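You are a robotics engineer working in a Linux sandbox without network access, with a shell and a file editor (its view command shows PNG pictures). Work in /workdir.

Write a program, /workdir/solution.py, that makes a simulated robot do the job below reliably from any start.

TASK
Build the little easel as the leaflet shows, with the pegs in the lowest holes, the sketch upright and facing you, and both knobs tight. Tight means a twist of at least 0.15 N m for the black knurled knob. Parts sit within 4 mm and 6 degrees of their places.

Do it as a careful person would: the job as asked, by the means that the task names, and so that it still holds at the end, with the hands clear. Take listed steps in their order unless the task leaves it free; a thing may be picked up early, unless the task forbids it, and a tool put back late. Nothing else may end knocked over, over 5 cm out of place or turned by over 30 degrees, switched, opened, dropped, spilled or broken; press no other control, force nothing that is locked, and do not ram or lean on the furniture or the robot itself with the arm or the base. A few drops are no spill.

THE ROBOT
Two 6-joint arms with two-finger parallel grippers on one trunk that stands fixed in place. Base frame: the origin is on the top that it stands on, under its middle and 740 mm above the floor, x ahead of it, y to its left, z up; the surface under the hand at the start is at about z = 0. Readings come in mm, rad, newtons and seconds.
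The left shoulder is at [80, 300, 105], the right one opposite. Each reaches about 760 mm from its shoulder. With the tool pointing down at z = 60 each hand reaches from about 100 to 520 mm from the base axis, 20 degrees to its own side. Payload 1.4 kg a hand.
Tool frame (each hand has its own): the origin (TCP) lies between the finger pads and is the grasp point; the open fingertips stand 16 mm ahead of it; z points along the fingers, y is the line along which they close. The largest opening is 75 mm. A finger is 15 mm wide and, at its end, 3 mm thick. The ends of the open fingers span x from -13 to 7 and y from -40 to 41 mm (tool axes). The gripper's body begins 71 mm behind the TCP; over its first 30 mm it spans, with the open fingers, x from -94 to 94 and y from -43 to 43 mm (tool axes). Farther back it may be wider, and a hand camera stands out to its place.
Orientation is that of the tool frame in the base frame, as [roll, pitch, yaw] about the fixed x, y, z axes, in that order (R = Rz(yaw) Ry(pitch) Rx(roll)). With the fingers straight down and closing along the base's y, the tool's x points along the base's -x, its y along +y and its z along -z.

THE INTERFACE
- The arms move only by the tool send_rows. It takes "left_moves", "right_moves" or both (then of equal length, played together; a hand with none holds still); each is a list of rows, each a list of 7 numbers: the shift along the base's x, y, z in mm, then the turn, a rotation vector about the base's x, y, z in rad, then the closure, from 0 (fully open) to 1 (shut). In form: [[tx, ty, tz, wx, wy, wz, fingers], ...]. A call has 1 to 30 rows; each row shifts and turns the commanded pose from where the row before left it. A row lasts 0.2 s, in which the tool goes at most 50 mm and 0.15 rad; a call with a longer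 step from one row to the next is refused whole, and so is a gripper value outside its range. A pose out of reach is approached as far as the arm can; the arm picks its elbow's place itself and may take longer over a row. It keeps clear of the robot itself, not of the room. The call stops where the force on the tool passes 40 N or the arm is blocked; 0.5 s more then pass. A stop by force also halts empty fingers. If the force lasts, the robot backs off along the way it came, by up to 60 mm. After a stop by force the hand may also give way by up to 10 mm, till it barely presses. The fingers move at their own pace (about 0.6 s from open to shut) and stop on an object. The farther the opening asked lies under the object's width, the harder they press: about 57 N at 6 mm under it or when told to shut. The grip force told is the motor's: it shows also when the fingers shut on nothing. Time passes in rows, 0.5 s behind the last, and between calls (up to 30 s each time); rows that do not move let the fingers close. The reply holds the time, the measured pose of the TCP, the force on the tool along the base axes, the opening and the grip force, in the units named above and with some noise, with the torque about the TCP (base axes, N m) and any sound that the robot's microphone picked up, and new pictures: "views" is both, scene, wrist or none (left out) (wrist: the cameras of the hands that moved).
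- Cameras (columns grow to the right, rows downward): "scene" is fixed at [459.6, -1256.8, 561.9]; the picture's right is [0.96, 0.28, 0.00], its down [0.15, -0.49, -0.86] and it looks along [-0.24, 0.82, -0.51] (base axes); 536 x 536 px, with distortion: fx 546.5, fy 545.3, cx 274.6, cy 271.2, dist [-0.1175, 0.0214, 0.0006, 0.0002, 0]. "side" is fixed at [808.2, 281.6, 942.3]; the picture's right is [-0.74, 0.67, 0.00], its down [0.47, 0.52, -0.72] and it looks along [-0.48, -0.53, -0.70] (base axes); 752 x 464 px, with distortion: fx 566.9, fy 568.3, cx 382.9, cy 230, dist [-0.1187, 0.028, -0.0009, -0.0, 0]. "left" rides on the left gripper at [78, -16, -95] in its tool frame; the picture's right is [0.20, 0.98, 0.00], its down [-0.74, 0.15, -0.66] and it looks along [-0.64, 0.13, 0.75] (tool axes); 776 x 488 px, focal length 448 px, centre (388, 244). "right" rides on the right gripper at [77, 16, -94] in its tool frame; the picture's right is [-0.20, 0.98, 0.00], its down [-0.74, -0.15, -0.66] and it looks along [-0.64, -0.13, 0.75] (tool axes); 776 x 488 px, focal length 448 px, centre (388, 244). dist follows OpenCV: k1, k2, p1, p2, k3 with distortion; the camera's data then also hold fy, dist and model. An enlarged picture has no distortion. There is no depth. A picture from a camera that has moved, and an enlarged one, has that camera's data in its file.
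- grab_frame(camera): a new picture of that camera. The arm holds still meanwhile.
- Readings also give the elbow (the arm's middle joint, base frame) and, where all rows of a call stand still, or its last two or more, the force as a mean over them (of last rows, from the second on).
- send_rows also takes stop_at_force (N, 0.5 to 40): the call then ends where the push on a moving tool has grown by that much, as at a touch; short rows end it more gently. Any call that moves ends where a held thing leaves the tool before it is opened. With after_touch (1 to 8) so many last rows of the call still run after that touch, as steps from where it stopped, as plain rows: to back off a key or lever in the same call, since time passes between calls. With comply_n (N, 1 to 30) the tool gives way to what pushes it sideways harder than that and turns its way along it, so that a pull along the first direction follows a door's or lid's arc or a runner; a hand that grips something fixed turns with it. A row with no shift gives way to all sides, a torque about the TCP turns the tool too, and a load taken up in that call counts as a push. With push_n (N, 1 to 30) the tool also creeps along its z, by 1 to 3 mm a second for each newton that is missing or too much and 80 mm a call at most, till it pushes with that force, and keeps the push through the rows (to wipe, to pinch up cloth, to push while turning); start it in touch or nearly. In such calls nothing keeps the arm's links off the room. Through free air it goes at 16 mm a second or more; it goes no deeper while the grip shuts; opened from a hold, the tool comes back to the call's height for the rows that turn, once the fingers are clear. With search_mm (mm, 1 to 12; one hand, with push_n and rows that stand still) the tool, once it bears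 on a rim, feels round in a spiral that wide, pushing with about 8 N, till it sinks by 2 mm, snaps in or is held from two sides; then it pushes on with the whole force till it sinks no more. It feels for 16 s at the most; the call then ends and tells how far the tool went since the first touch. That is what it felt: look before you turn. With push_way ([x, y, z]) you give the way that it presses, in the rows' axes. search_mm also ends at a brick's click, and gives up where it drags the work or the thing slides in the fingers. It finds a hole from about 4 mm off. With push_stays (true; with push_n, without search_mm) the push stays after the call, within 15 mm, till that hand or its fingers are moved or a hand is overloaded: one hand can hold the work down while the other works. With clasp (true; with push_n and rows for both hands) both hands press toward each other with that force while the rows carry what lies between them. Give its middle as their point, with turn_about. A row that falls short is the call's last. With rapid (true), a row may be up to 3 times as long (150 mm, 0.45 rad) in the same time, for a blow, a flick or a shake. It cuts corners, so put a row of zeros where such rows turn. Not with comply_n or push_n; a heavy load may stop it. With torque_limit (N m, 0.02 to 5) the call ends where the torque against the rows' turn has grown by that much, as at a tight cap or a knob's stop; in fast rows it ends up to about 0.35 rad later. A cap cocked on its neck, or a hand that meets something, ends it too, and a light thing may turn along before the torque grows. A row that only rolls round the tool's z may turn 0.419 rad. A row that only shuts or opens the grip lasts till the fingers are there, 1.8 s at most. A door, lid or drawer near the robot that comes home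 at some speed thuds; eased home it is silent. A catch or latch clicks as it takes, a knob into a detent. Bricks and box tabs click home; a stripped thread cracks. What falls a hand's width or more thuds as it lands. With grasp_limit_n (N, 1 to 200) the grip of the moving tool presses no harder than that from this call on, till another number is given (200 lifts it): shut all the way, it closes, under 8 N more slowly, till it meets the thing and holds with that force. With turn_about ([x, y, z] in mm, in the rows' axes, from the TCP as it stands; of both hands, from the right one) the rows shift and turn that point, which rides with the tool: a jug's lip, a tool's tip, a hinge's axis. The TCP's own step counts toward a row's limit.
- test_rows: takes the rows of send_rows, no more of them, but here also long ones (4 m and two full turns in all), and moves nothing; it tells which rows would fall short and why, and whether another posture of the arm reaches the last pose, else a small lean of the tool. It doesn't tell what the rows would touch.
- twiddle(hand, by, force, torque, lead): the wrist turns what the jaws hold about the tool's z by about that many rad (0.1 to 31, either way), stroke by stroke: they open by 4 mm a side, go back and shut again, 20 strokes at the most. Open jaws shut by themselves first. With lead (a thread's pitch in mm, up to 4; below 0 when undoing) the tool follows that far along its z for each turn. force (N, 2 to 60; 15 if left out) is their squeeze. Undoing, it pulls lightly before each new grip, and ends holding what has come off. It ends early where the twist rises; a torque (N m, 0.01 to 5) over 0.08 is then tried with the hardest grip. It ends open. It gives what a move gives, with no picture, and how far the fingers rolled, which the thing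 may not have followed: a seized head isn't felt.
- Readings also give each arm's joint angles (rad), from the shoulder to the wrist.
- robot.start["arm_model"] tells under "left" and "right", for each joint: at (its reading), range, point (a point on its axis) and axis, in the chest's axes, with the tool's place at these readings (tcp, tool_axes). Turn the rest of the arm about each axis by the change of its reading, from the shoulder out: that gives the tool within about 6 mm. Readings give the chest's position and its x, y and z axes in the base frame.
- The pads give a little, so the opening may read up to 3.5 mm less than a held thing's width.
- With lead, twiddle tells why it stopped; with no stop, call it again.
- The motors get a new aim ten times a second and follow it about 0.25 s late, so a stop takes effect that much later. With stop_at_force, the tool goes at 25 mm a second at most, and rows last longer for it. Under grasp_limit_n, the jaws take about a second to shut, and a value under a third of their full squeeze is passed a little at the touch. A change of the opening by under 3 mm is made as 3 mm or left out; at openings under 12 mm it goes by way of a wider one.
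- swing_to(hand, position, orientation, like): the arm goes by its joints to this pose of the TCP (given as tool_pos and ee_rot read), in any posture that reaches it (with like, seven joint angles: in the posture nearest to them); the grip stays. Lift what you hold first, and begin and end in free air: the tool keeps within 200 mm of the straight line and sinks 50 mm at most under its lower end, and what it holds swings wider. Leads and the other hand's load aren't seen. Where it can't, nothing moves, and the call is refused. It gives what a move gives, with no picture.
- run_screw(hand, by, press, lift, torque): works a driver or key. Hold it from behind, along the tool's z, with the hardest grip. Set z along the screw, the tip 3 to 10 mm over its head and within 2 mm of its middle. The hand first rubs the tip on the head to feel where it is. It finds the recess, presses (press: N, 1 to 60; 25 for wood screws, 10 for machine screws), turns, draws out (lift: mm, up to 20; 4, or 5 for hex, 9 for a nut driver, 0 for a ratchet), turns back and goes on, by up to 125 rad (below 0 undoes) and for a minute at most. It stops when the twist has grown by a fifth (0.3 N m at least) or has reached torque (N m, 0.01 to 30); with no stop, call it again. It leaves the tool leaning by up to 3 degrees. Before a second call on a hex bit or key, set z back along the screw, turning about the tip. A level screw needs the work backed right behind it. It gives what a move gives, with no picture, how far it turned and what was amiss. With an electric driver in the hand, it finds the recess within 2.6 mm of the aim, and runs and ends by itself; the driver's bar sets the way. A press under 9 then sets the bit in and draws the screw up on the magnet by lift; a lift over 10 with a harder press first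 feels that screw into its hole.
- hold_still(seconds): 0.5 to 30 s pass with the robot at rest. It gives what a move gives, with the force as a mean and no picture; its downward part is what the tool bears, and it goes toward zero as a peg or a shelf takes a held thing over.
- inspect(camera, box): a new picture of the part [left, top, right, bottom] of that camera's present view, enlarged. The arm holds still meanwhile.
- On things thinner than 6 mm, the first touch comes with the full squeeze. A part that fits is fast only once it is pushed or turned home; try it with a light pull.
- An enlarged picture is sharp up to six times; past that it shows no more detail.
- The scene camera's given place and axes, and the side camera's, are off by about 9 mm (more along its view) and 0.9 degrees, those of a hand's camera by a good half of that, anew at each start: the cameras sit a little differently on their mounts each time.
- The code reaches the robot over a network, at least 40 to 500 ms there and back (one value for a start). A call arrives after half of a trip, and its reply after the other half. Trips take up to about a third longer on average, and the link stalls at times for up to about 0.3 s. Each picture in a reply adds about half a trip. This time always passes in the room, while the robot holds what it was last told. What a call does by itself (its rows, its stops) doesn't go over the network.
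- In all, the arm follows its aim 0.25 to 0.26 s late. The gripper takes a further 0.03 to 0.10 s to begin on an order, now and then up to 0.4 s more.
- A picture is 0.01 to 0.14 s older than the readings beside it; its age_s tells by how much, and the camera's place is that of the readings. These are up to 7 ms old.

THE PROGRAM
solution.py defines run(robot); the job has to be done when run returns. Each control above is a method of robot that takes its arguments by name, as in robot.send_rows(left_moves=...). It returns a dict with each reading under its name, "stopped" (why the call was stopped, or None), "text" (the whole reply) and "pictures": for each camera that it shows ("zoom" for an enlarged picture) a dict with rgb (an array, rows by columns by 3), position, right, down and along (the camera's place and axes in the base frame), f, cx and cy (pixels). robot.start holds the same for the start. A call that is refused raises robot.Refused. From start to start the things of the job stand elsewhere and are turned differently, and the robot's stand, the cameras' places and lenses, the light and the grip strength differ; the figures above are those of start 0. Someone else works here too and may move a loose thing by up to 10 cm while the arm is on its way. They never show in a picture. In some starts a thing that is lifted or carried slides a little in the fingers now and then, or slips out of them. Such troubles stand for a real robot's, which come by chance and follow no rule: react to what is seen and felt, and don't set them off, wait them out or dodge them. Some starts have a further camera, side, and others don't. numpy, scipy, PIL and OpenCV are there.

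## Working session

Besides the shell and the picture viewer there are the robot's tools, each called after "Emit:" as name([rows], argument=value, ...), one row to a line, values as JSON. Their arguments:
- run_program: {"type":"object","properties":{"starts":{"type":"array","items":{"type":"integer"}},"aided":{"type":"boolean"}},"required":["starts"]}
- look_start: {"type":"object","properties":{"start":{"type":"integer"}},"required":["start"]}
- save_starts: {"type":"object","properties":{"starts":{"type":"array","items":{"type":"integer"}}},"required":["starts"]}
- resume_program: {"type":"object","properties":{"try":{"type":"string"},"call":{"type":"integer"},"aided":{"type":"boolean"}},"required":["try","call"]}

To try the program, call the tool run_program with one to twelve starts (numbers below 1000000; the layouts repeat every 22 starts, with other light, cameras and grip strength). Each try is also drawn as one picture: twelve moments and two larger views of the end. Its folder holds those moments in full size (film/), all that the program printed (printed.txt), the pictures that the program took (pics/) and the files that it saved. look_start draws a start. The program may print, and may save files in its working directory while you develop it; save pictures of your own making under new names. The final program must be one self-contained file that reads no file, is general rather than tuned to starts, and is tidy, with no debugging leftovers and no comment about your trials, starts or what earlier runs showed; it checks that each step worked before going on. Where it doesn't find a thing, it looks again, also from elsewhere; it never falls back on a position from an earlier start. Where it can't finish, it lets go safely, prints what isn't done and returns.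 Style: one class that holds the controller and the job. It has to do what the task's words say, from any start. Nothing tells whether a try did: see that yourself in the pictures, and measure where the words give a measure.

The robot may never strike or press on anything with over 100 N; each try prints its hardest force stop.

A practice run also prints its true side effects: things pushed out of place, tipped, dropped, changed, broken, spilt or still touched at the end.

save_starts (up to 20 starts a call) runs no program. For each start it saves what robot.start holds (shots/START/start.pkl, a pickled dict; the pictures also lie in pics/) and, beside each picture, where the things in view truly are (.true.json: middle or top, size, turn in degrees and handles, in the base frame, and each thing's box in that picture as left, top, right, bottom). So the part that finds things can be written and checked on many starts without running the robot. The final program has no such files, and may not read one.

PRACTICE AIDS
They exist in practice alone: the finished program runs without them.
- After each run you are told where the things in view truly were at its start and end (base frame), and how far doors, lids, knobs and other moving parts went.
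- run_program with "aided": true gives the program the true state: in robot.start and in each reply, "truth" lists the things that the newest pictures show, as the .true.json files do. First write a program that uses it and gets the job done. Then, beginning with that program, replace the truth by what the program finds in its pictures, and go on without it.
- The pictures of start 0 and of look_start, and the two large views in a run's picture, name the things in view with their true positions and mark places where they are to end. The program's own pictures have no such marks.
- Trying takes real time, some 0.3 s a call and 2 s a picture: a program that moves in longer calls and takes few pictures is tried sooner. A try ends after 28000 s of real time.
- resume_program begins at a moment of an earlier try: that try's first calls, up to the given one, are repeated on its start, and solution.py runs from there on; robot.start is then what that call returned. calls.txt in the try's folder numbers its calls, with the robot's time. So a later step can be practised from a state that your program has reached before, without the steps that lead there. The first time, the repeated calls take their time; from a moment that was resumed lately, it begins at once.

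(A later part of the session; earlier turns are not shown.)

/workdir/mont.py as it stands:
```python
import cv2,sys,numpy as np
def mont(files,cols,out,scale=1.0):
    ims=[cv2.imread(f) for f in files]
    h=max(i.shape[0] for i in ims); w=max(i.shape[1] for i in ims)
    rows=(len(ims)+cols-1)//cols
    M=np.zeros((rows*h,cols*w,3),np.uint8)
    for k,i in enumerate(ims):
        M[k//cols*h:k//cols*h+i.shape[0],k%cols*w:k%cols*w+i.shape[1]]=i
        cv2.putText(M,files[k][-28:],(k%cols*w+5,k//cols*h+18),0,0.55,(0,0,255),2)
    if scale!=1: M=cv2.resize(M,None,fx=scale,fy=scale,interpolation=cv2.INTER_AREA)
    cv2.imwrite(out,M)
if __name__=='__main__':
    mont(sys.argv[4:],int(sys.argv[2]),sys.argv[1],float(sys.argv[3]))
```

```bash
cd /workdir; ls -R runs | head -50; cat runs/003_start8/calls.txt; python3 -c "
import cv2;print(cv2.imread('runs/003_start8/all.png').shape)"
```

```text
runs:
003_start8

runs/003_start8:
all.png
calls.txt
film
film.png
pics
printed.txt
solution.py
z0.png
z1.png
z2.png
z3.png
z4.png
z5.png

runs/003_start8/film:
00_0s.png
01_0s.png
02_0s.png
03_0s.png
04_0s.png
05_0s.png
06_2s.png
07_2s.png
08_2s.png
09_2s.png
10_2s.png
11_2s.png

runs/003_start8/pics:
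000_left.json
000_left.png
000_right.json
000_right.png
000_scene.json
000_scene.png
000_side.json
000_side.png
001_zoom.json
001_zoom.png
002_zoom.json
002_zoom.png
003_zoom.json
003_zoom.png
004_zoom.json
004_zoom.png
005_zoom.json
1 0.2 s inspect
2 0.4 s inspect
3 0.6 s inspect
4 0.8 s inspect
5 1.0 s inspect
6 1.2 s inspect
7 1.4 s inspect
(536, 536, 3)
```

View /workdir/runs/003_start8/all.png

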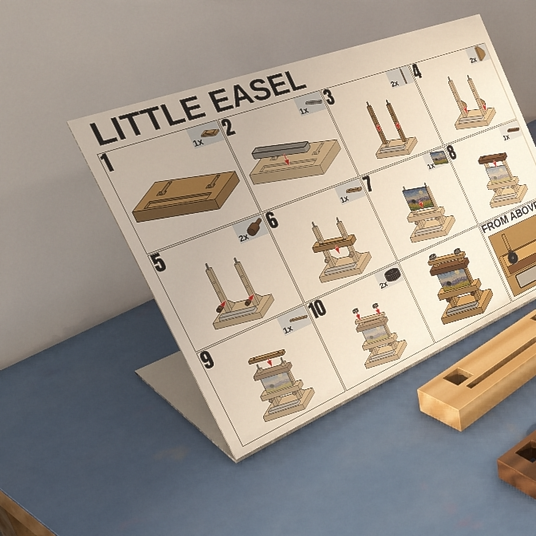

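```bash
cd /workdir; python3 mont.py m.png 3 1.2 runs/003_start8/z?.png
```

```text
(no output)
```

View /workdir/m.png

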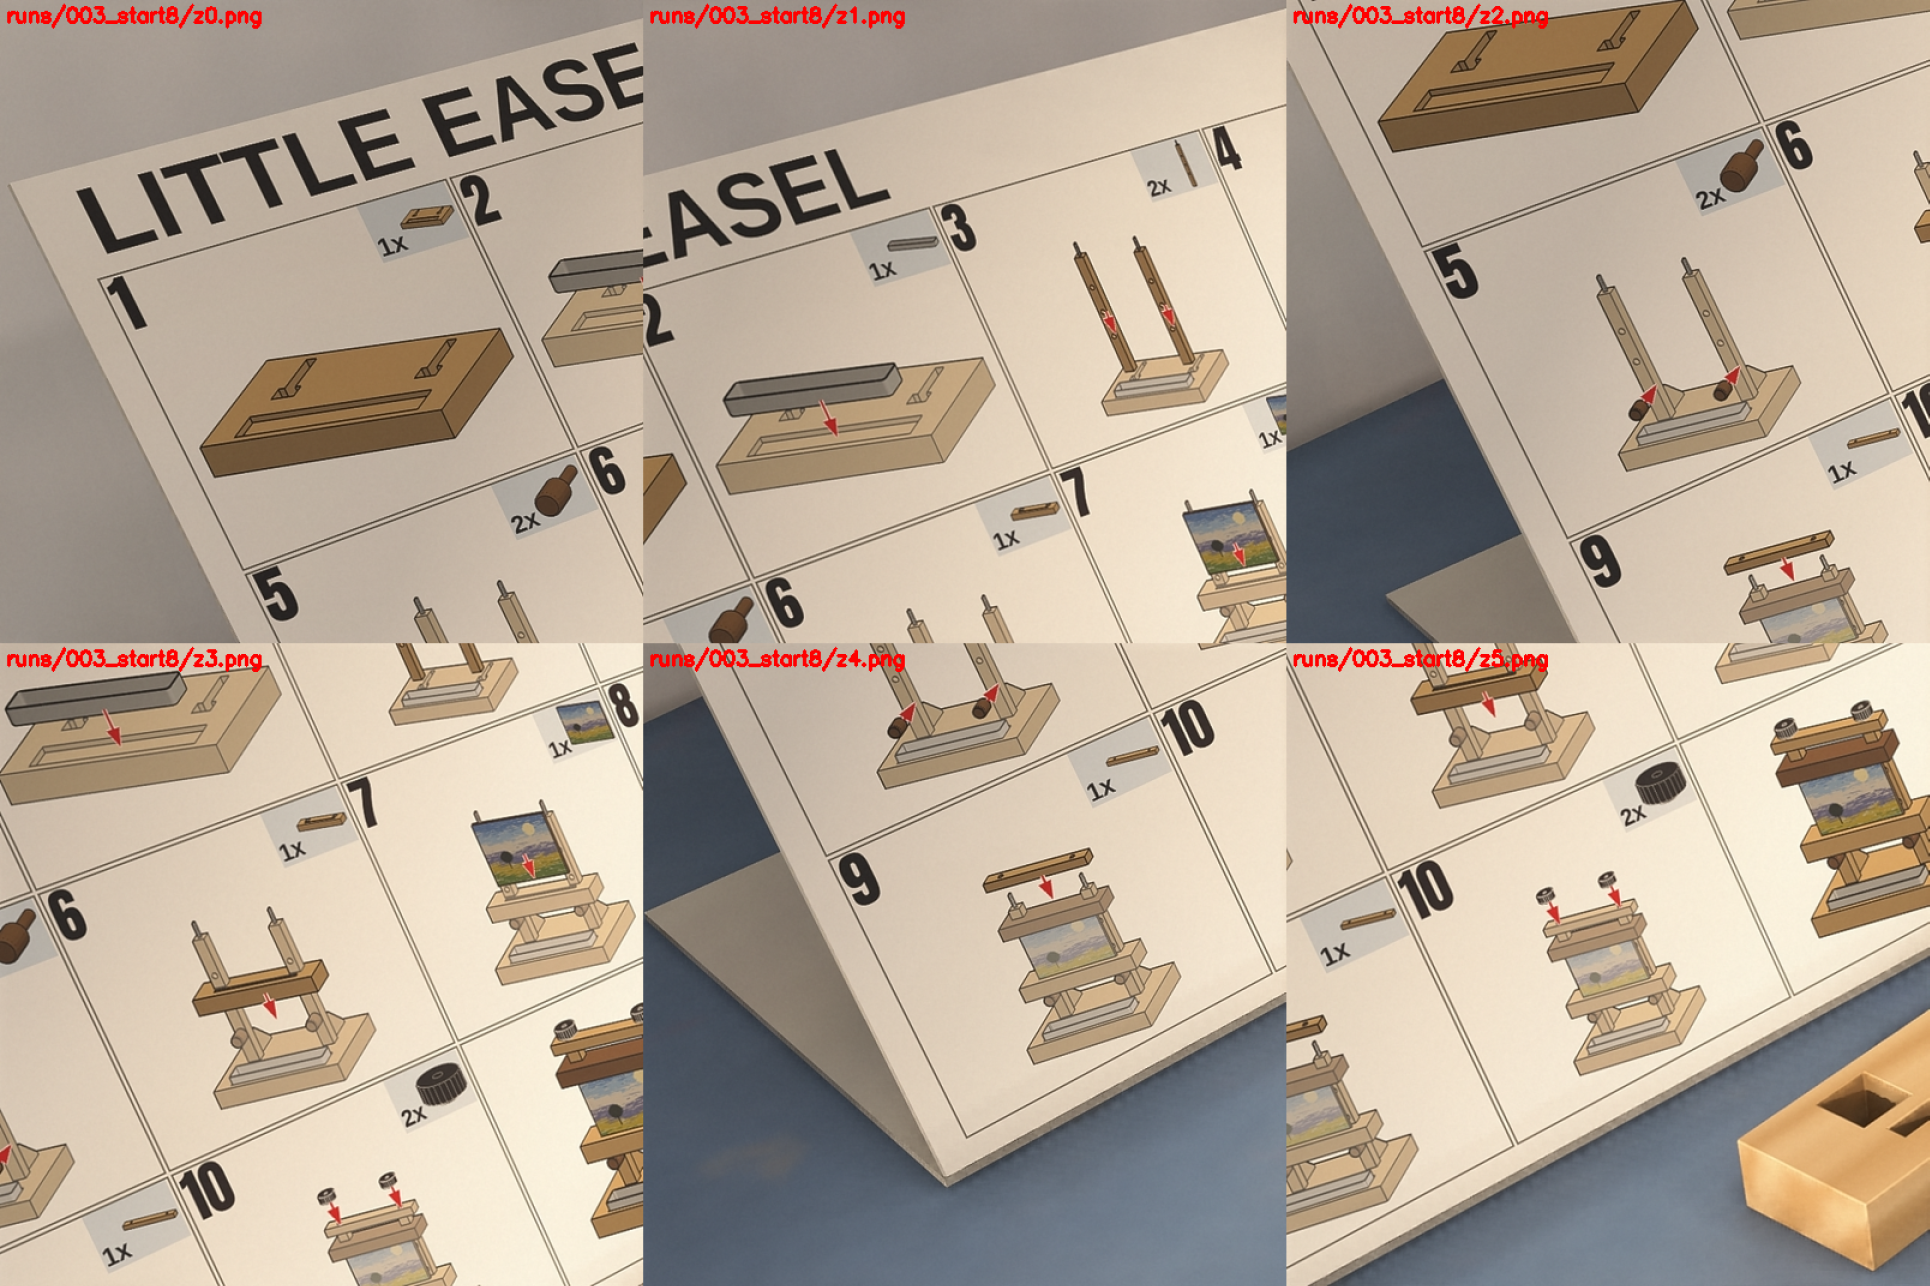

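Emit:
look_start(start=4)

```text
time_s: 0.0
left_tool_pos: [399.7, 296.6, 130.1]
left_ee_rot: [-3.133, 0.009, -3.132]
left_force: [-0.6, -0.8, -0.7]
left_ft_torque: [-0.04, -0.01, 0.0]
left_gripper_width: 75.0
left_grasp_force: 0.1
left_joint angles: [0.002, 0.435, 0.0, 1.272, 1.426, 1.562, 0.012]
left_elbow: [191.0, 299.1, 345.1]
right_tool_pos: [398.7, -303.5, 130.4]
right_ee_rot: [3.134, 0.007, 3.131]
right_force: [-0.2, -0.2, 0.1]
right_ft_torque: [-0.02, 0.03, -0.02]
right_gripper_width: 75.0
right_grasp_force: 0.1
right_joint angles: [-0.01, 0.436, 0.0, 1.269, 1.429, 1.564, -0.002]
right_elbow: [189.9, -302.0, 343.9]
chest position: [-0.6, -0.6, 105.0]
chest axes: [[1.0, -0.0012, 0.0], [0.0012, 1.0, 0.0], [0.0, 0.0, 1.0]]
pictures: runs/004_start4/pics/000_scene.png, runs/004_start4/pics/000_right.png, runs/004_start4/pics/000_left.png, runs/004_start4/pics/000_side.png
```

```bash
cd /workdir; cat > solution.py <<'E'
import cv2, numpy as np
def run(robot):
    def z(cam,box,name):
        r=robot.inspect(camera=cam,box=box)
        cv2.imwrite(name+'.png',r['pictures']['zoom']['rgb'][:,:,::-1])
    for i,(x,y) in enumerate([(135,160),(160,205),(170,235)]):
        z('scene',[x,y,x+80,y+80],'z%d'%i)
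    z('scene',[305,165,385,245],'z3')
    z('scene',[280,205,400,300],'z4')
    z('scene',[165,260,350,400],'z5')
E
```

```text
(no output)
```

Emit:
run_program(starts=[8])

```text
start 8: the program ran to its end; ended at 1 s after 6 calls; force stops 0; side effects: none; picture: runs/005_start8/film.png
truly, at the start (base frame, mm): easel plinth middle [228.0, -253.0, 14.0], turned 100.0 degrees; easel upright middle [308.0, -421.0, 9.0], turned 87.0 degrees; easel brace middle [240.0, -95.0, 31.0], turned 90.0 degrees; ledge peg middle [245.0, -8.0, 31.0], turned 90.0 degrees; easel upright middle [260.0, -470.0, 9.0], turned 90.0 degrees; easel brace middle [240.0, -50.0, 31.0], turned 90.0 degrees; ledge peg middle [245.0, 36.0, 31.0], turned 90.0 degrees; dust trough middle [394.0, -251.0, 8.0], turned 104.0 degrees; easel ledge middle [175.0, -643.0, 12.0], turned 89.0 degrees; cornfield sketch middle [180.0, -30.0, 56.0], turned 90.0 degrees; dark clamp bar middle [293.0, -680.0, 10.0], turned 87.0 degrees; easel top rail middle [394.0, -677.0, 7.0], turned 70.0 degrees; black knurled knob middle [399.0, -127.0, 8.0], turned 70.0 degrees; black knurled knob middle [424.0, -44.0, 8.0], turned 53.0 degrees
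truly, at the end (base frame, mm): easel plinth middle [228.0, -253.0, 14.0], turned 100.0 degrees; easel upright middle [308.0, -421.0, 9.0], turned 87.0 degrees; easel brace middle [240.0, -95.0, 31.0], turned 90.0 degrees; ledge peg middle [245.0, -8.0, 31.0], turned 90.0 degrees; easel upright middle [260.0, -470.0, 9.0], turned 90.0 degrees; easel brace middle [240.0, -50.0, 31.0], turned 90.0 degrees; ledge peg middle [245.0, 36.0, 31.0], turned 90.0 degrees; dust trough middle [394.0, -251.0, 8.0], turned 104.0 degrees; easel ledge middle [175.0, -643.0, 12.0], turned 89.0 degrees; cornfield sketch middle [180.0, -30.0, 56.0], turned 90.0 degrees; dark clamp bar middle [293.0, -680.0, 10.0], turned 87.0 degrees; easel top rail middle [394.0, -677.0, 7.0], turned 70.0 degrees; black knurled knob middle [399.0, -127.0, 8.0], turned 70.0 degrees; black knurled knob middle [424.0, -44.0, 8.0], turned 53.0 degrees
```

```bash
cd /workdir; python3 mont.py m.png 3 1.2 runs/005_start8/z?.png; python3 mont.py m2.png 2 1 runs/004_start4/pics/000_{scene,side,right,left}.png
```

```text
(no output)
```

View /workdir/m.png

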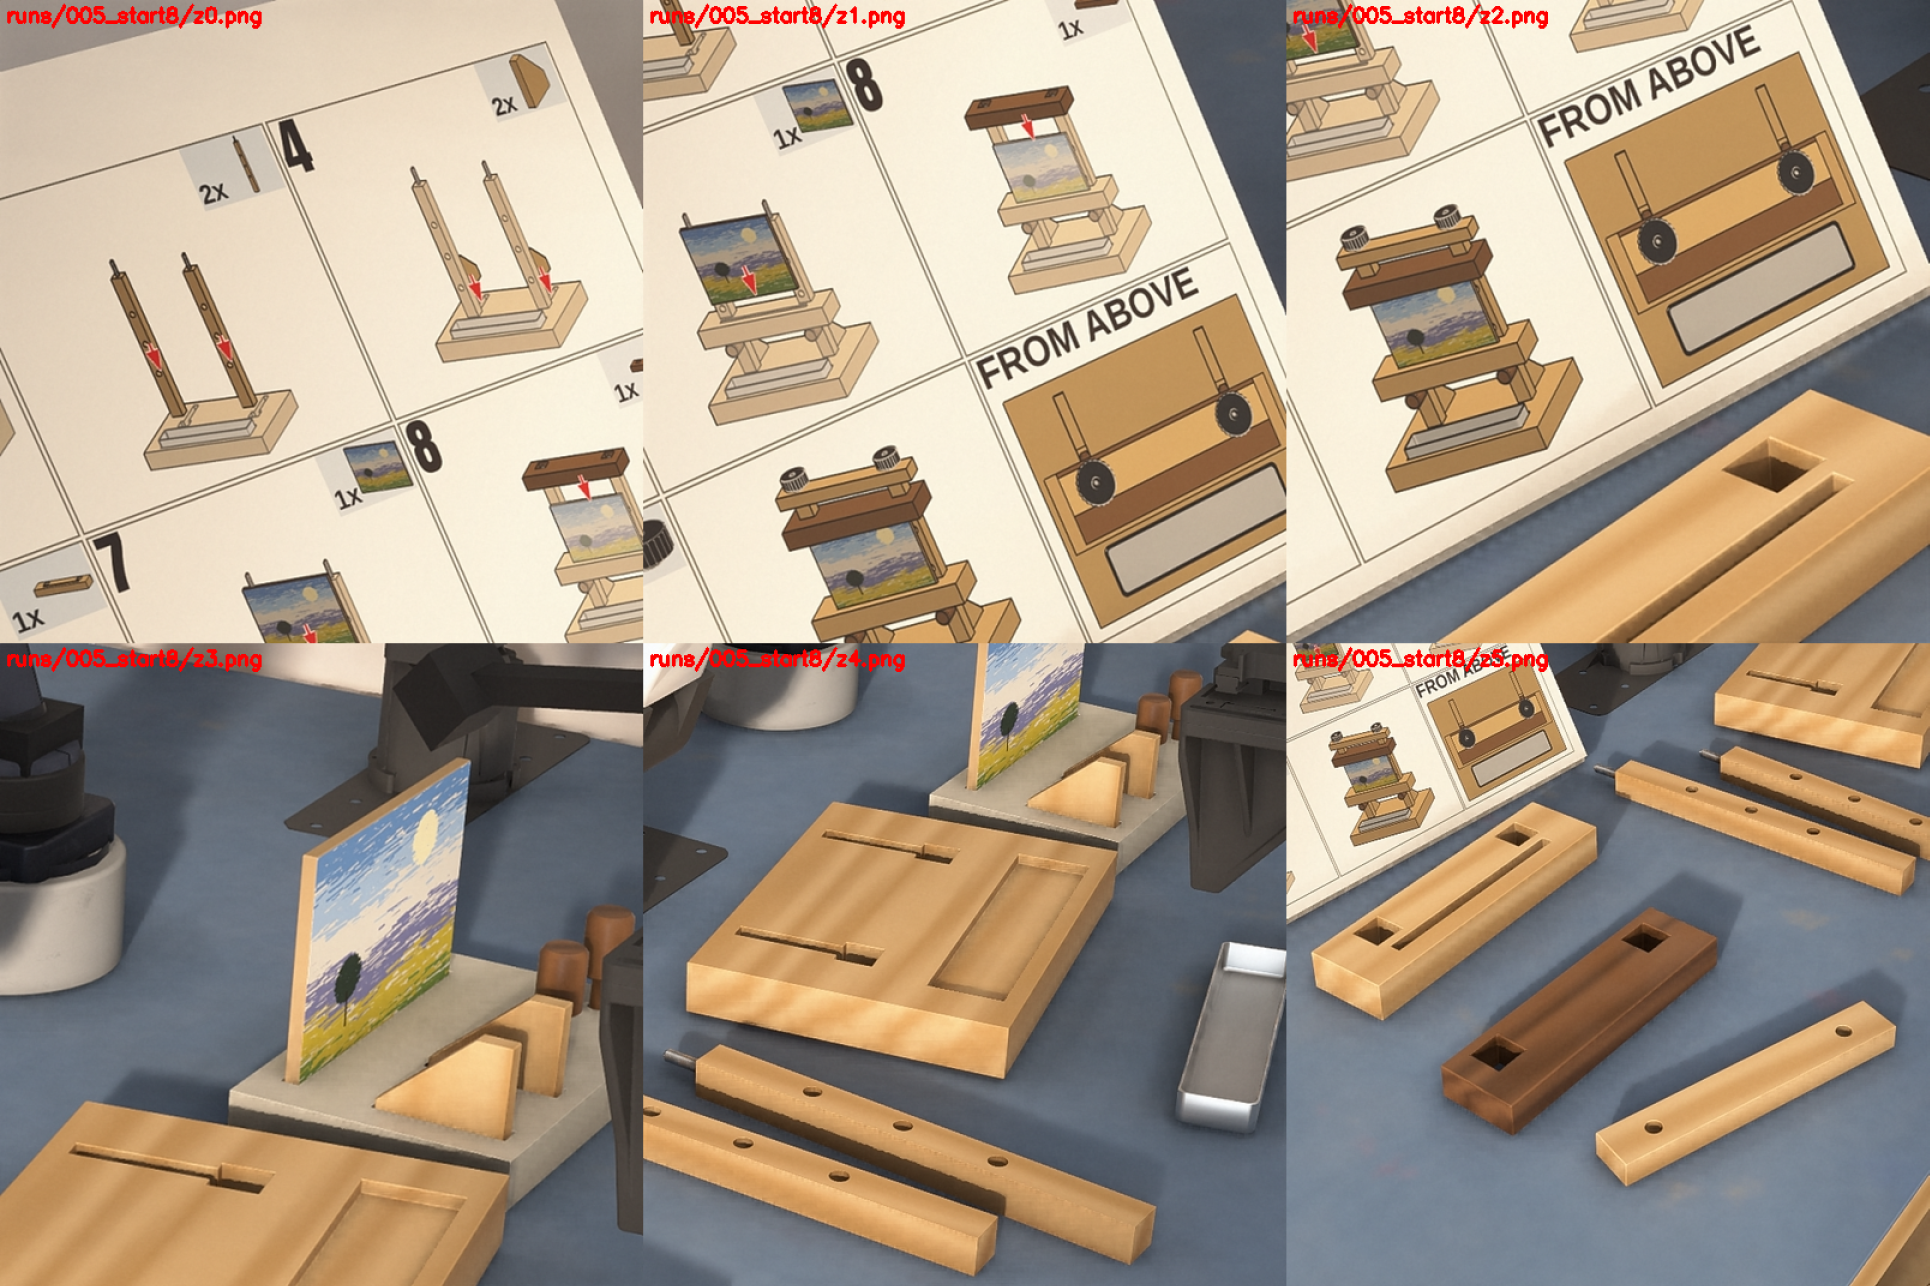

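View /workdir/m2.png

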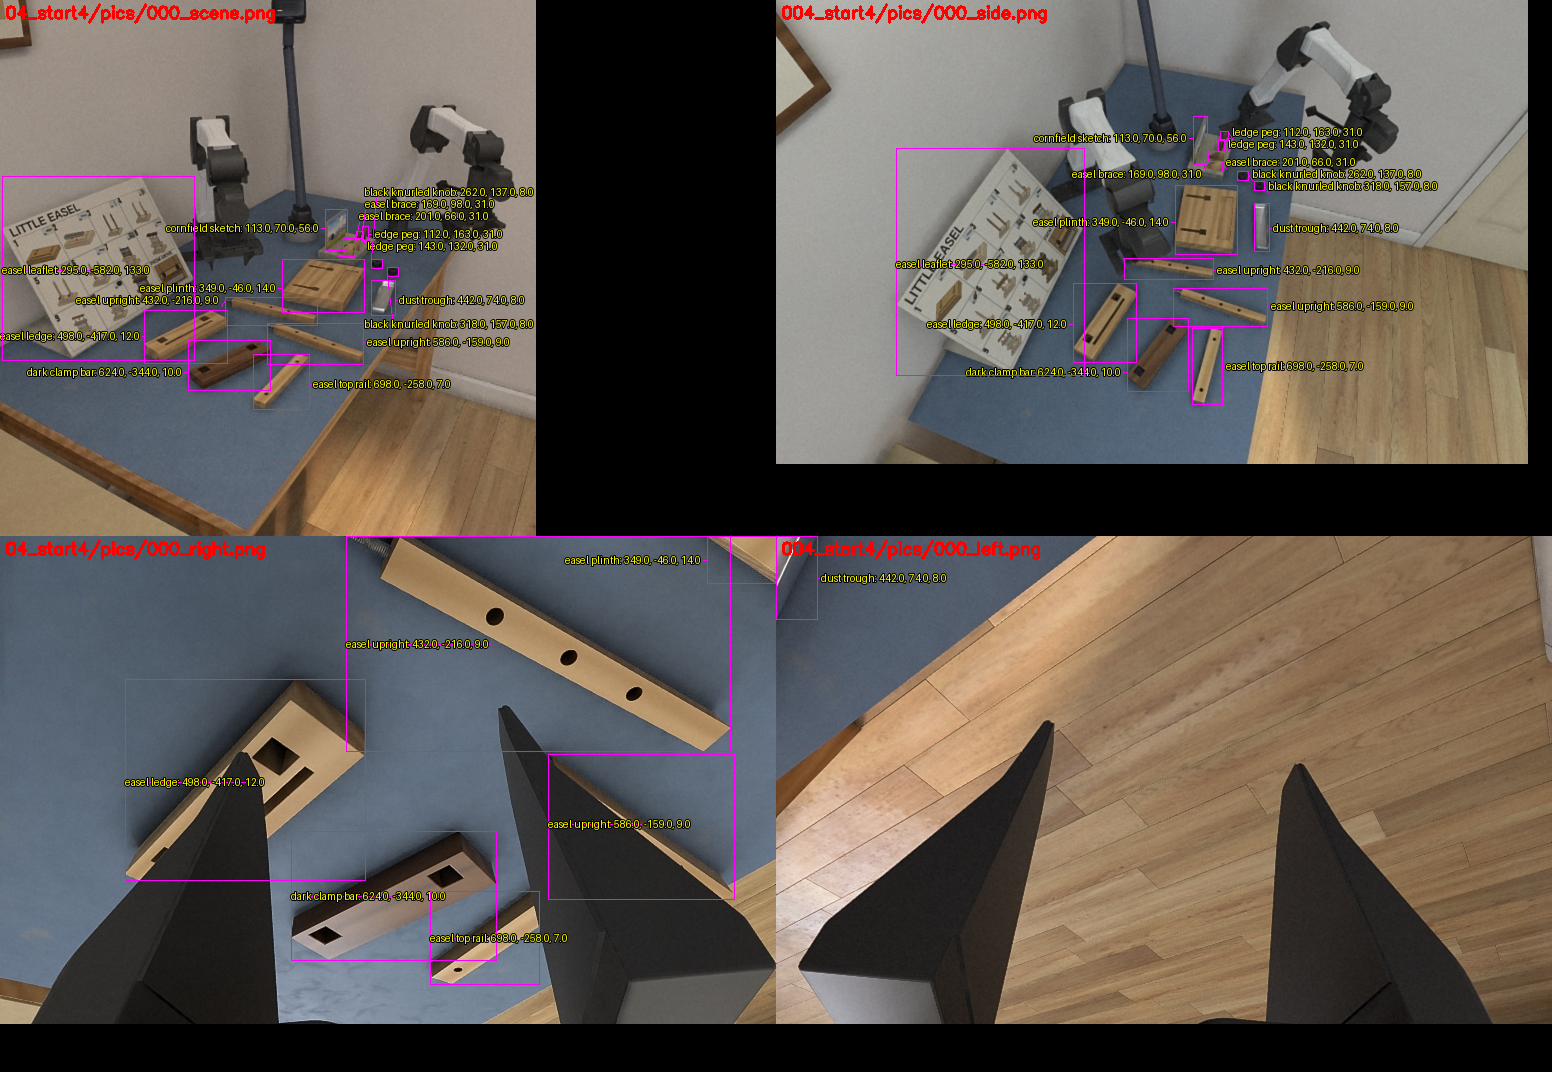

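```bash
cd /workdir; cat > kin.py <<'E'
import pickle,numpy as np
from scipy.spatial.transform import Rotation as Rot
st=pickle.load(open('/workdir/shots/0/start.pkl','rb'))
IDX=[0,1,3,4,5,6]
def rv(v):
    a=np.linalg.norm(v)
    if a<1e-12: return np.eye(3)
    k=v/a;K=np.array([[0,-k[2],k[1]],[k[2],0,-k[0]],[-k[1],k[0],0]])
    return np.eye(3)+np.sin(a)*K+(1-np.cos(a))*K@K
class Arm:
    def __init__(s,side,st=st):
        m=st['arm_model'][side]
        c=np.array([0,0,105.])
        s.at=np.array(m['at'])[IDX]; s.rng=np.array(m['range'])[IDX]
        s.P=np.array(m['point'])[IDX]+c; s.A=np.array(m['axis'])[IDX]; s.A/=np.linalg.norm(s.A,axis=1)[:,None]
        s.p0=np.array(m['tcp'])+c; s.R0=Rot.from_matrix(np.array(m['tool_axes']).T).as_matrix()
    def fk(s,q,full=False):
        R=np.eye(3);t=np.zeros(3);ax=[];pt=[]
        for i in range(6):
            ax.append(R@s.A[i]);pt.append(R@s.P[i]+t)
            Ri=rv(s.A[i]*(q[i]-s.at[i]))
            t=R@(s.P[i]-Ri@s.P[i])+t;R=R@Ri
        p=R@s.p0+t
        if full: return p,R@s.R0,np.array(ax),np.array(pt)
        return p,R@s.R0
    def ik(s,p,R,q0=None,lim=False):
        if q0 is None:
            q=s.at.copy(); b=s.P[0]; az=np.arctan2(p[1]-b[1],p[0]-b[0]); q[0]=az*s.A[0][2]
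        else: q=q0.copy()
        for it in range(60):
            pp,RR,ax,pt=s.fk(q,True)
            e=np.r_[p-pp,200*Rot.from_matrix(R@RR.T).as_rotvec()]
            if np.linalg.norm(e)<0.05: break
            J=np.vstack([np.cross(ax,pp-pt).T,200*ax.T])
            d=np.linalg.solve(J.T@J+25*np.eye(6),J.T@e)
            d*=min(1,0.4/np.abs(d).max()); q+=d
        m=np.minimum(q-s.rng[:,0],s.rng[:,1]-q)
        return q,(m.min() if np.linalg.norm(e)<1 else -9),m.argmin()
DOWN=np.diag([-1.,1,-1])
def ori(yaw,pitch=0,roll=0):
    # yaw about z; pitch>0 leans fingers toward the hand's forward (+x at yaw 0)
    return rv(np.array([0,0,np.radians(yaw)]))@rv(np.array([0,-np.radians(pitch),0]))@rv(np.array([np.radians(roll),0,0]))@DOWN
if __name__=='__main__':
    a=Arm('right')
    print('max z by radius and pitch (yaw 0)')
    for pit in [-45,-30,-15,0,10,20,30,45,60,90]:
        row=[]
        for r in range(100,651,50):
            zs=[z for z in range(0,460,20) if a.ik(np.array([60+r,-300,z]),ori(0,pit))[1]>0.02]
            row.append('%3d-%3d'%(min(zs),max(zs)) if zs else '   -   ')
        print('%4d'%pit,' '.join(row))
E
python3 kin.py; python3 -c "
import pickle
print([s for s in range(40) if 'side' not in pickle.load(open(f'shots/{s}/start.pkl','rb'))['pictures']])"
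```

```text
max z by radius and pitch (yaw 0)
 -45   0- 60   0- 40   0- 20    -       -       -       -       -       -       -       -       -   
 -30   0- 80   0- 80   0- 60   0- 40   0-  0    -       -       -       -       -       -       -   
 -15   0-120   0-120   0-120   0-100   0- 80   0- 40    -       -       -       -       -       -   
   0   0-140   0-160   0-160   0-160   0-160   0-140   0-100   0- 40    -       -       -       -   
  10   0-160   0-180   0-200   0-200   0-200   0-180   0-160   0-120   0- 40    -       -       -   
  20   0-180   0-220   0-240   0-240   0-240   0-240   0-220   0-180   0-120   0- 20    -       -   
  30   0-200   0-260   0-280   0-280   0-300   0-280   0-280   0-240   0-200   0-120   0-  0    -   
  45  80-280   0-320   0-340   0-360   0-360   0-360   0-340   0-320   0-280   0-240   0-160   0- 60
  60 160-360 120-400  40-420  40-440   0-440   0-440   0-420   0-400   0-360   0-320   0-280   0-200
  90 320-440 280-440 240-440 160-440 160-440 100-440  80-440  60-440  40-440   0-440   0-440   0-400
[]
```

```bash
cd /workdir; cat > dev.py <<'E'
import cv2, numpy as np, pickle, time
from scipy.spatial.transform import Rotation as Rot
from kin import rv, ori, DOWN
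np.set_printoptions(precision=2,suppress=True,linewidth=200)
def log(R): return Rot.from_matrix(R).as_rotvec()
class Dev:
    def __init__(s,robot):
        s.r=robot; s.last=robot.start; s.g={'left':0.,'right':0.}; s.rec=[]
        s.cmd={h:s.pose(h) for h in s.g}
    def pose(s,h):
        return np.array(s.last[h+'_tool_pos'],float),Rot.from_euler('xyz',s.last[h+'_ee_rot']).as_matrix()
    def keep(s,r,tag=''):
        s.last=r; s.rec.append((tag,{k:v for k,v in r.items()})); return r
    def rows(s,h,rows,**kw):
        r=s.keep(s.r.send_rows(**{h+'_moves':[list(map(float,x)) for x in rows]},**kw),'rows')
        p,R=s.cmd[h]
        for x in rows: p=p+np.array(x[:3]); R=rv(np.array(x[3:6]))@R
        s.cmd[h]=(p,R); s.g[h]=rows[-1][6]
        if r['stopped']: print('STOP',r['stopped'])
        return r
    def step(s,h,d,w=(0,0,0),v=30,n=1,**kw):
        d=np.array(d,float);w=np.array(w,float)
        n=max(n,int(np.ceil(max(np.linalg.norm(d)/v,np.linalg.norm(w)/0.12))))
        rows=[list(d/n)+list(w/n)+[s.g[h]]]*n
        for i in range(0,n,30): r=s.rows(h,rows[i:i+30],**kw)
        return r
    def goto(s,h,p,R,it=1,v=30,verbose=False):
        p=np.array(p,float)
        for k in range(it):
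            p0,R0=s.pose(h)
            s.step(h,p-p0,log(R@R0.T),v)
            p0,R0=s.pose(h)
            if verbose: print('  err',p0-p,np.degrees(log(R0@R.T)),'cmd-meas',s.cmd[h][0]-p0,np.degrees(log(s.cmd[h][1]@R0.T)),s.last[h+'_force'],s.last['time_s'])
    def grip(s,h,g,**kw): return s.rows(h,[[0]*6+[g]],**kw)
    def pic(s,cam,tag=''):
        r=s.keep(s.r.grab_frame(camera=cam),tag or 'pic'); return r['pictures'][cam]
    def zoom(s,cam,box,tag=''):
        r=s.keep(s.r.inspect(camera=cam,box=[int(b) for b in box]),tag or 'zoom'); return r['pictures']['zoom']
    def save(s): pickle.dump((s.r.start,s.rec),open('rec.pkl','wb'))
E
cat > solution.py <<'E'
import sys; sys.path.insert(0,'/workdir')
from dev import *
def run(robot):
    d=Dev(robot); h='right'
    t=time.time()
    for p,o in [((330,-290,130),(0,-10)),((270,-290,100),(0,-10)),((230,-290,100),(0,0)),((300,-380,130),(-60,0)),((330,-450,110),(-90,0)),((300,-560,130),(-90,0)),((200,-660,100),(-30,0)),((290,-650,100),(-20,0)),((370,-620,100),(-20,0)),((300,-300,150),(0,0)),((290,-130,150),(90,0))]:
        print(p,o); d.goto(h,p,ori(*o),it=3,verbose=True); d.pic(h)
        print(d.last['right_joint angles'],time.time()-t)
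    print(d.last['text'])
    d.save()
E
```

```text
(no output)
```

Emit:
run_program(starts=[0], aided=true)

```text
start 0: the program crashed; ended at 3 s after 4 calls; force stops 0; side effects: none; picture: runs/006_start0/film.png
truly, at the start (base frame, mm): easel plinth middle [273.0, -285.0, 14.0], turned 92.0 degrees; easel upright middle [326.0, -451.0, 9.0], turned 82.0 degrees; easel brace middle [240.0, -95.0, 31.0], turned 90.0 degrees; ledge peg middle [245.0, -8.0, 31.0], turned 90.0 degrees; easel upright middle [334.0, -513.0, 9.0], turned 88.0 degrees; easel brace middle [240.0, -50.0, 31.0], turned 90.0 degrees; ledge peg middle [245.0, 36.0, 31.0], turned 90.0 degrees; dust trough middle [409.0, -305.0, 8.0], turned 84.0 degrees; easel ledge middle [186.0, -681.0, 12.0], turned 86.0 degrees; cornfield sketch middle [180.0, -30.0, 56.0], turned 90.0 degrees; dark clamp bar middle [284.0, -648.0, 10.0], turned 88.0 degrees; easel top rail middle [376.0, -685.0, 7.0], turned 75.0 degrees; black knurled knob middle [374.0, -96.0, 8.0], turned 114.0 degrees; black knurled knob middle [312.0, -52.0, 8.0], turned 95.0 degrees
truly, at the end (base frame, mm): easel plinth middle [273.0, -285.0, 14.0], turned 92.0 degrees; easel upright middle [326.0, -451.0, 9.0], turned 82.0 degrees; easel brace middle [240.0, -95.0, 31.0], turned 90.0 degrees; ledge peg middle [245.0, -8.0, 31.0], turned 90.0 degrees; easel upright middle [334.0, -513.0, 9.0], turned 88.0 degrees; easel brace middle [240.0, -50.0, 31.0], turned 90.0 degrees; ledge peg middle [245.0, 36.0, 31.0], turned 90.0 degrees; dust trough middle [409.0, -305.0, 8.0], turned 84.0 degrees; easel ledge middle [186.0, -681.0, 12.0], turned 86.0 degrees; cornfield sketch middle [180.0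, -30.0, 56.0], turned 90.0 degrees; dark clamp bar middle [284.0, -648.0, 10.0], turned 88.0 degrees; easel top rail middle [376.0, -685.0, 7.0], turned 75.0 degrees; black knurled knob middle [374.0, -96.0, 8.0], turned 114.0 degrees; black knurled knob middle [312.0, -52.0, 8.0], turned 95.0 degrees
(330, -290, 130) (0, -10)
  err [ 3.2 -0.3 -1.4] [ 0.37 -0.32  0.43] cmd-meas [-3.2  0.3  1.4] [-0.37  0.32 -0.43] [5.4, -1.3, 0.2] 1.2
  err [-0.6  0.9 -0.1] [ 0.2   0.03 -0.13] cmd-meas [-2.6 -0.6  1.5] [-0.58  0.29 -0.3 ] [5.3, -0.2, 0.7] 2.0
  err [-0.8  0.7 -0.1] [ 0.03  0.08 -0.1 ] cmd-meas [-1.8 -1.3  1.6] [-0.61  0.2  -0.2 ] [0.3, -0.6, -0.8] 2.8
Traceback (most recent call last):
  File "solution.py", line 8, in run
    print(d.last['right_joint angles'],time.time()-t)
          ~~~~~~^^^^^^^^^^^^^^^^^^^^^^
KeyError: 'right_joint angles'
```

```bash
cd /workdir; sed -i 's/s.last=r; s.rec.append((tag,{k:v for k,v in r.items()})); return r/s.last={**s.last,**r}; s.rec.append((tag,{**s.last,"pictures":r.get("pictures",{})})); return r/' dev.py; cat >> solution.py <<'E'
    r=robot.grab_frame(camera='right'); print(r.keys(), r['text'])
E
```

```text
(no output)
```

Emit:
run_program(starts=[0], aided=true)

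```text
start 0: the program ran to its end; ended at 39 s after 45 calls; force stops 0; side effects: none; picture: runs/007_start0/film.png
truly, at the start (base frame, mm): easel plinth middle [273.0, -285.0, 14.0], turned 92.0 degrees; easel upright middle [326.0, -451.0, 9.0], turned 82.0 degrees; easel brace middle [240.0, -95.0, 31.0], turned 90.0 degrees; ledge peg middle [245.0, -8.0, 31.0], turned 90.0 degrees; easel upright middle [334.0, -513.0, 9.0], turned 88.0 degrees; easel brace middle [240.0, -50.0, 31.0], turned 90.0 degrees; ledge peg middle [245.0, 36.0, 31.0], turned 90.0 degrees; dust trough middle [409.0, -305.0, 8.0], turned 84.0 degrees; easel ledge middle [186.0, -681.0, 12.0], turned 86.0 degrees; cornfield sketch middle [180.0, -30.0, 56.0], turned 90.0 degrees; dark clamp bar middle [284.0, -648.0, 10.0], turned 88.0 degrees; easel top rail middle [376.0, -685.0, 7.0], turned 75.0 degrees; black knurled knob middle [374.0, -96.0, 8.0], turned 114.0 degrees; black knurled knob middle [312.0, -52.0, 8.0], turned 95.0 degrees
truly, at the end (base frame, mm): easel plinth middle [273.0, -285.0, 14.0], turned 92.0 degrees; easel upright middle [326.0, -451.0, 9.0], turned 82.0 degrees; easel brace middle [240.0, -95.0, 31.0], turned 90.0 degrees; ledge peg middle [245.0, -8.0, 31.0], turned 90.0 degrees; easel upright middle [334.0, -513.0, 9.0], turned 88.0 degrees; easel brace middle [240.0, -50.0, 31.0], turned 90.0 degrees; ledge peg middle [245.0, 36.0, 31.0], turned 90.0 degrees; dust trough middle [409.0, -305.0, 8.0], turned 84.0 degrees; easel ledge middle [186.0, -681.0, 12.0], turned 86.0 degrees; cornfield sketch middle [180.0, -30.0, 56.0], turned 90.0 degrees; dark clamp bar middle [284.0, -648.0, 10.0], turned 88.0 degrees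; easel top rail middle [376.0, -685.0, 7.0], turned 75.0 degrees; black knurled knob middle [374.0, -96.0, 8.0], turned 114.0 degrees; black knurled knob middle [312.0, -52.0, 8.0], turned 95.0 degrees
1.4  1.4  1.1] [0.4  0.32 0.3 ] cmd-meas [-1.3  2.5 -0.7] [0.48 0.17 0.79] [-4.5, 6.4, -4.3] 18.3
  err [-2.5  2.7 -0.1] [0.8  0.61 0.59] cmd-meas [ 1.2 -0.2 -0.6] [-0.31 -0.44  0.2 ] [2.4, -2.2, 3.3] 19.0
[-0.902, 0.459, 0.0, 1.241, 1.459, 1.571, 0.658] 23.910759925842285
(200, -660, 100) (-30, 0)
  err [2.1 1.6 0.9] [ 0.16  0.31 -1.78] cmd-meas [-0.9 -1.8 -1.5] [ 0.05 -0.81  1.98] [-2.7, 7.7, -3.1] 21.5
  err [-1.4 -0.3 -2. ] [ 0.61 -0.15  1.49] cmd-meas [ 0.5 -1.5  0.5] [-0.54 -0.66  0.49] [2.9, -6.3, 1.5] 22.4
  err [ 0.6 -0.4 -1.8] [ 0.28 -0.16  1.09] cmd-meas [-0.1 -1.1  2.3] [-0.83 -0.49 -0.6 ] [2.7, -5.7, 0.0] 23.2
[-1.134, 0.606, 0.0, 1.138, 1.4, 1.566, -0.63] 28.952178239822388
(290, -650, 100) (-20, 0)
  err [ 3.1 -3.6  2.5] [-1.34 -1.4  -0.33] cmd-meas [-3.2  2.5 -0.2] [ 0.61  0.78 -0.27] [-5.6, 6.7, -3.1] 24.7
  err [-0.5  2.5 -0.8] [ 0.27  0.14 -0.09] cmd-meas [-2.7 -0.   0.6] [ 0.32  0.64 -0.17] [-6.7, 8.2, -2.8] 25.5
  err [-0.6  1.2 -0.2] [ 0.16  0.18 -0.2 ] cmd-meas [-2.1 -1.2  0.8] [0.16 0.46 0.03] [-6.6, 8.7, -3.8] 26.4
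[-0.932, 0.787, 0.0, 0.829, 1.529, 1.571, -0.579] 32.79657316207886
(370, -620, 100) (-20, 0)
  err [-72.6 -24.9  -0.2] [0.07 0.1  0.31] cmd-meas [70.5 23.7  1. ] [ 0.09  0.36 -0.29] [-3.5, 3.5, -2.0] 27.3
  err [-59.1 -18.5  -1.5] [-0.29 -0.2   0.31] cmd-meas [129.6  42.2   2.5] [ 0.38  0.56 -0.6 ] [-7.4, 7.7, -3.5] 28.1
  err [-48.2 -15.6  -2.6] [-0.66 -0.37  0.2 ] cmd-meas [177.8  57.8   5.1] [ 1.04  0.93 -0.8 ] [-8.5, 8.6, -3.5] 28.9
[-0.857, 0.824, 0.0, 0.773, 1.531, 1.574, -0.511] 36.33666372299194
(300, -300, 150) (0, 0)
  err [ 0.   3.  -3.4] [0.32 0.23 0.49] cmd-meas [177.8  54.8   8.5] [ 0.33  1.01 -1.28] [3.2, 0.0, 0.6] 31.9
  err [-1.2  0.8 -0.7] [ 0.32  0.17 -0.78] cmd-meas [179.   54.    9.2] [ 0.03  0.83 -0.51] [-1.4, 0.6, -2.3] 32.7
  err [0.2 0.3 1.2] [-0.32 -0.23 -0.61] cmd-meas [178.8  53.7   8. ] [0.34 1.05 0.09] [-2.4, -0.5, -3.1] 33.5
[0.002, 0.047, 0.0, 1.674, 1.419, 1.576, 0.012] 41.9754102230072
(290, -130, 150) (90, 0)
  err [-2.7 -2.2  1.1] [ 0.23 -0.49 -0.7 ] cmd-meas [181.5  55.9   6.9] [-1.28  0.83  0.8 ] [-3.5, -3.2, -2.2] 37.0
  err [ 2.2  0.6 -0.1] [-0.17 -0.09  0.5 ] cmd-meas [179.3  55.3   7. ] [-1.12  0.91  0.3 ] [-3.8, -3.8, -3.2] 37.8
  err [ 1.1 -0.9 -0.6] [-0.29  0.2   0.62] cmd-meas [178.2  56.2   7.6] [-0.82  0.71 -0.32] [4.0, 4.2, 3.0] 38.5
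[0.747, 0.169, 0.0, 1.546, 1.433, 1.573, -0.834] 47.69308018684387
taken
dict_keys(['stopped', 'text', 'taken', 'truth', 'pictures']) taken
```

```bash
cd /workdir; head -30 runs/007_start0/printed.txt; ls runs/007_start0/pics | grep png | tr '\n' ' '; python3 mont.py m.png 3 0.83 $(ls runs/007_start0/pics/*right.png | sed -n 2,12p)
```

```text
(330, -290, 130) (0, -10)
  err [ 3.2  0.2 -1.4] [ 0.37 -0.32  0.54] cmd-meas [-3.2 -0.2  1.4] [-0.37  0.32 -0.54] [5.4, -1.3, 0.3] 1.2
  err [-0.7  0.6  0.1] [ 0.09 -0.09 -0.11] cmd-meas [-2.5 -0.8  1.3] [-0.46  0.4  -0.44] [6.5, 0.0, 1.8] 2.0
  err [-0.8  0.3  0. ] [ 0.09 -0.09 -0.22] cmd-meas [-1.7 -1.1  1.3] [-0.55  0.49 -0.21] [4.2, -1.0, 0.9] 2.9
[0.028, 0.316, 0.0, 1.482, 1.517, 1.562, 0.031] 3.7869410514831543
(270, -290, 100) (0, -10)
  err [-5.  -1.6  2.4] [-0.09  1.52 -0.3 ] cmd-meas [ 3.3  0.5 -1.1] [-0.47 -1.03  0.1 ] [3.9, 0.7, 1.4] 4.2
  err [ 1.4 -0.2 -0.9] [-0.2  -0.2   0.24] cmd-meas [ 1.9  0.7 -0.2] [-0.26 -0.83 -0.16] [-0.4, -0.1, -1.8] 5.0
  err [ 2.  -0.5 -0.5] [-0.09 -0.72 -0.02] cmd-meas [-0.1  1.2  0.3] [-0.18 -0.11 -0.14] [4.5, -0.3, -0.1] 5.7
[0.035, 0.096, 0.0, 1.868, 1.34, 1.567, 0.035] 7.594526767730713
(230, -290, 100) (0, 0)
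  err [-3.1  0.8  2.4] [0.02 1.09 0.21] cmd-meas [ 3.   0.4 -2.1] [-0.17 -1.2  -0.37] [1.6, -0.8, 1.2] 6.8
  err [ 0.9  0.5 -0.8] [ 0.09 -0.52  0.02] cmd-meas [ 2.1 -0.1 -1.3] [-0.26 -0.68 -0.4 ] [3.0, 0.7, 1.4] 7.6
  err [ 1.8  0.9 -0.6] [-0.03 -0.69 -0.09] cmd-meas [ 0.3 -1.  -0.7] [-0.23  0.01 -0.31] [-3.2, -1.5, -2.8] 8.4
[0.051, -0.222, 0.0, 2.121, 1.23, 1.573, 0.052] 10.778883934020996
(300, -380, 130) (-60, 0)
  err [ 0.7 -2.7 -1.3] [-0.56 -0.3   0.72] cmd-meas [-0.4  1.7  0.6] [ 0.45  0.5  -1.03] [-5.1, 2.0, -2.7] 11.0
  err [ 0.2 -0.4 -0.2] [-0.12  0.43 -0.31] cmd-meas [-0.6  2.1  0.8] [ 0.56  0.07 -0.72] [-4.4, 1.2, -2.5] 11.7
  err [-0.2  0.4  0.3] [ 0.1   0.29 -0.6 ] cmd-meas [-0.4  1.7  0.5] [ 0.47 -0.22 -0.12] [5.3, -3.0, 1.3] 12.6
[-0.422, 0.059, 0.0, 1.744, 1.344, 1.573, 0.634] 15.710007667541504
(330, -450, 110) (-90, 0)
  err [-3.6  1.5 -0.2] [0.17 0.09 0.41] cmd-meas [3.2 0.2 0.7] [ 0.13 -0.51 -0.53] [-4.1, 4.2, -1.5] 14.5
  err [ 0.2 -0.7  0.2] [ 0.11 -0.09 -0.1 ] cmd-meas [3.  0.9 0.5] [ 0.01 -0.42 -0.43] [-5.0, 4.1, -2.6] 15.2
  err [ 0.4 -0.6  0.3] [ 0.11 -0.09 -0.22] cmd-meas [2.6 1.5 0.2] [-0.1  -0.33 -0.21] [-3.8, 2.0, -1.3] 16.0
[-0.625, 0.232, 0.0, 1.625, 1.285, 1.569, 0.949] 20.03772521018982
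(300, -560, 130) (-90, 0)
  err [ 5.3 -2.4 -0.2] [-0.98 -0.82 -1.3 ] cmd-meas [-2.7  3.9  0.4] [0.88 0.49 1.09] [-4.1, 4.8, -1.1] 17.5
  err [-1.4  1.4  1.1] [0.4  0.32 0.3 ] cmd-meas [-1.3  2.5 -0.7] [0.48 0.17 0.79] [-4.5, 6.4, -4.3] 18.3
  err [-2.5  2.7 -0.1] [0.8  0.61 0.59] cmd-meas [ 1.2 -0.2 -0.6] [-0.31 -0.44  0.2 ] [2.4, -2.2, 3.3] 19.0
[-0.902, 0.459, 0.0, 1.241, 1.459, 1.571, 0.658] 23.910759925842285
000_left.png 000_right.png 000_scene.png 000_side.png 004_right.png 009_right.png 013_right.png 018_right.png 023_right.png 027_right.png 032_right.png 036_right.png 041_right.png 046_right.png 051_right.png 052_right.png 
```

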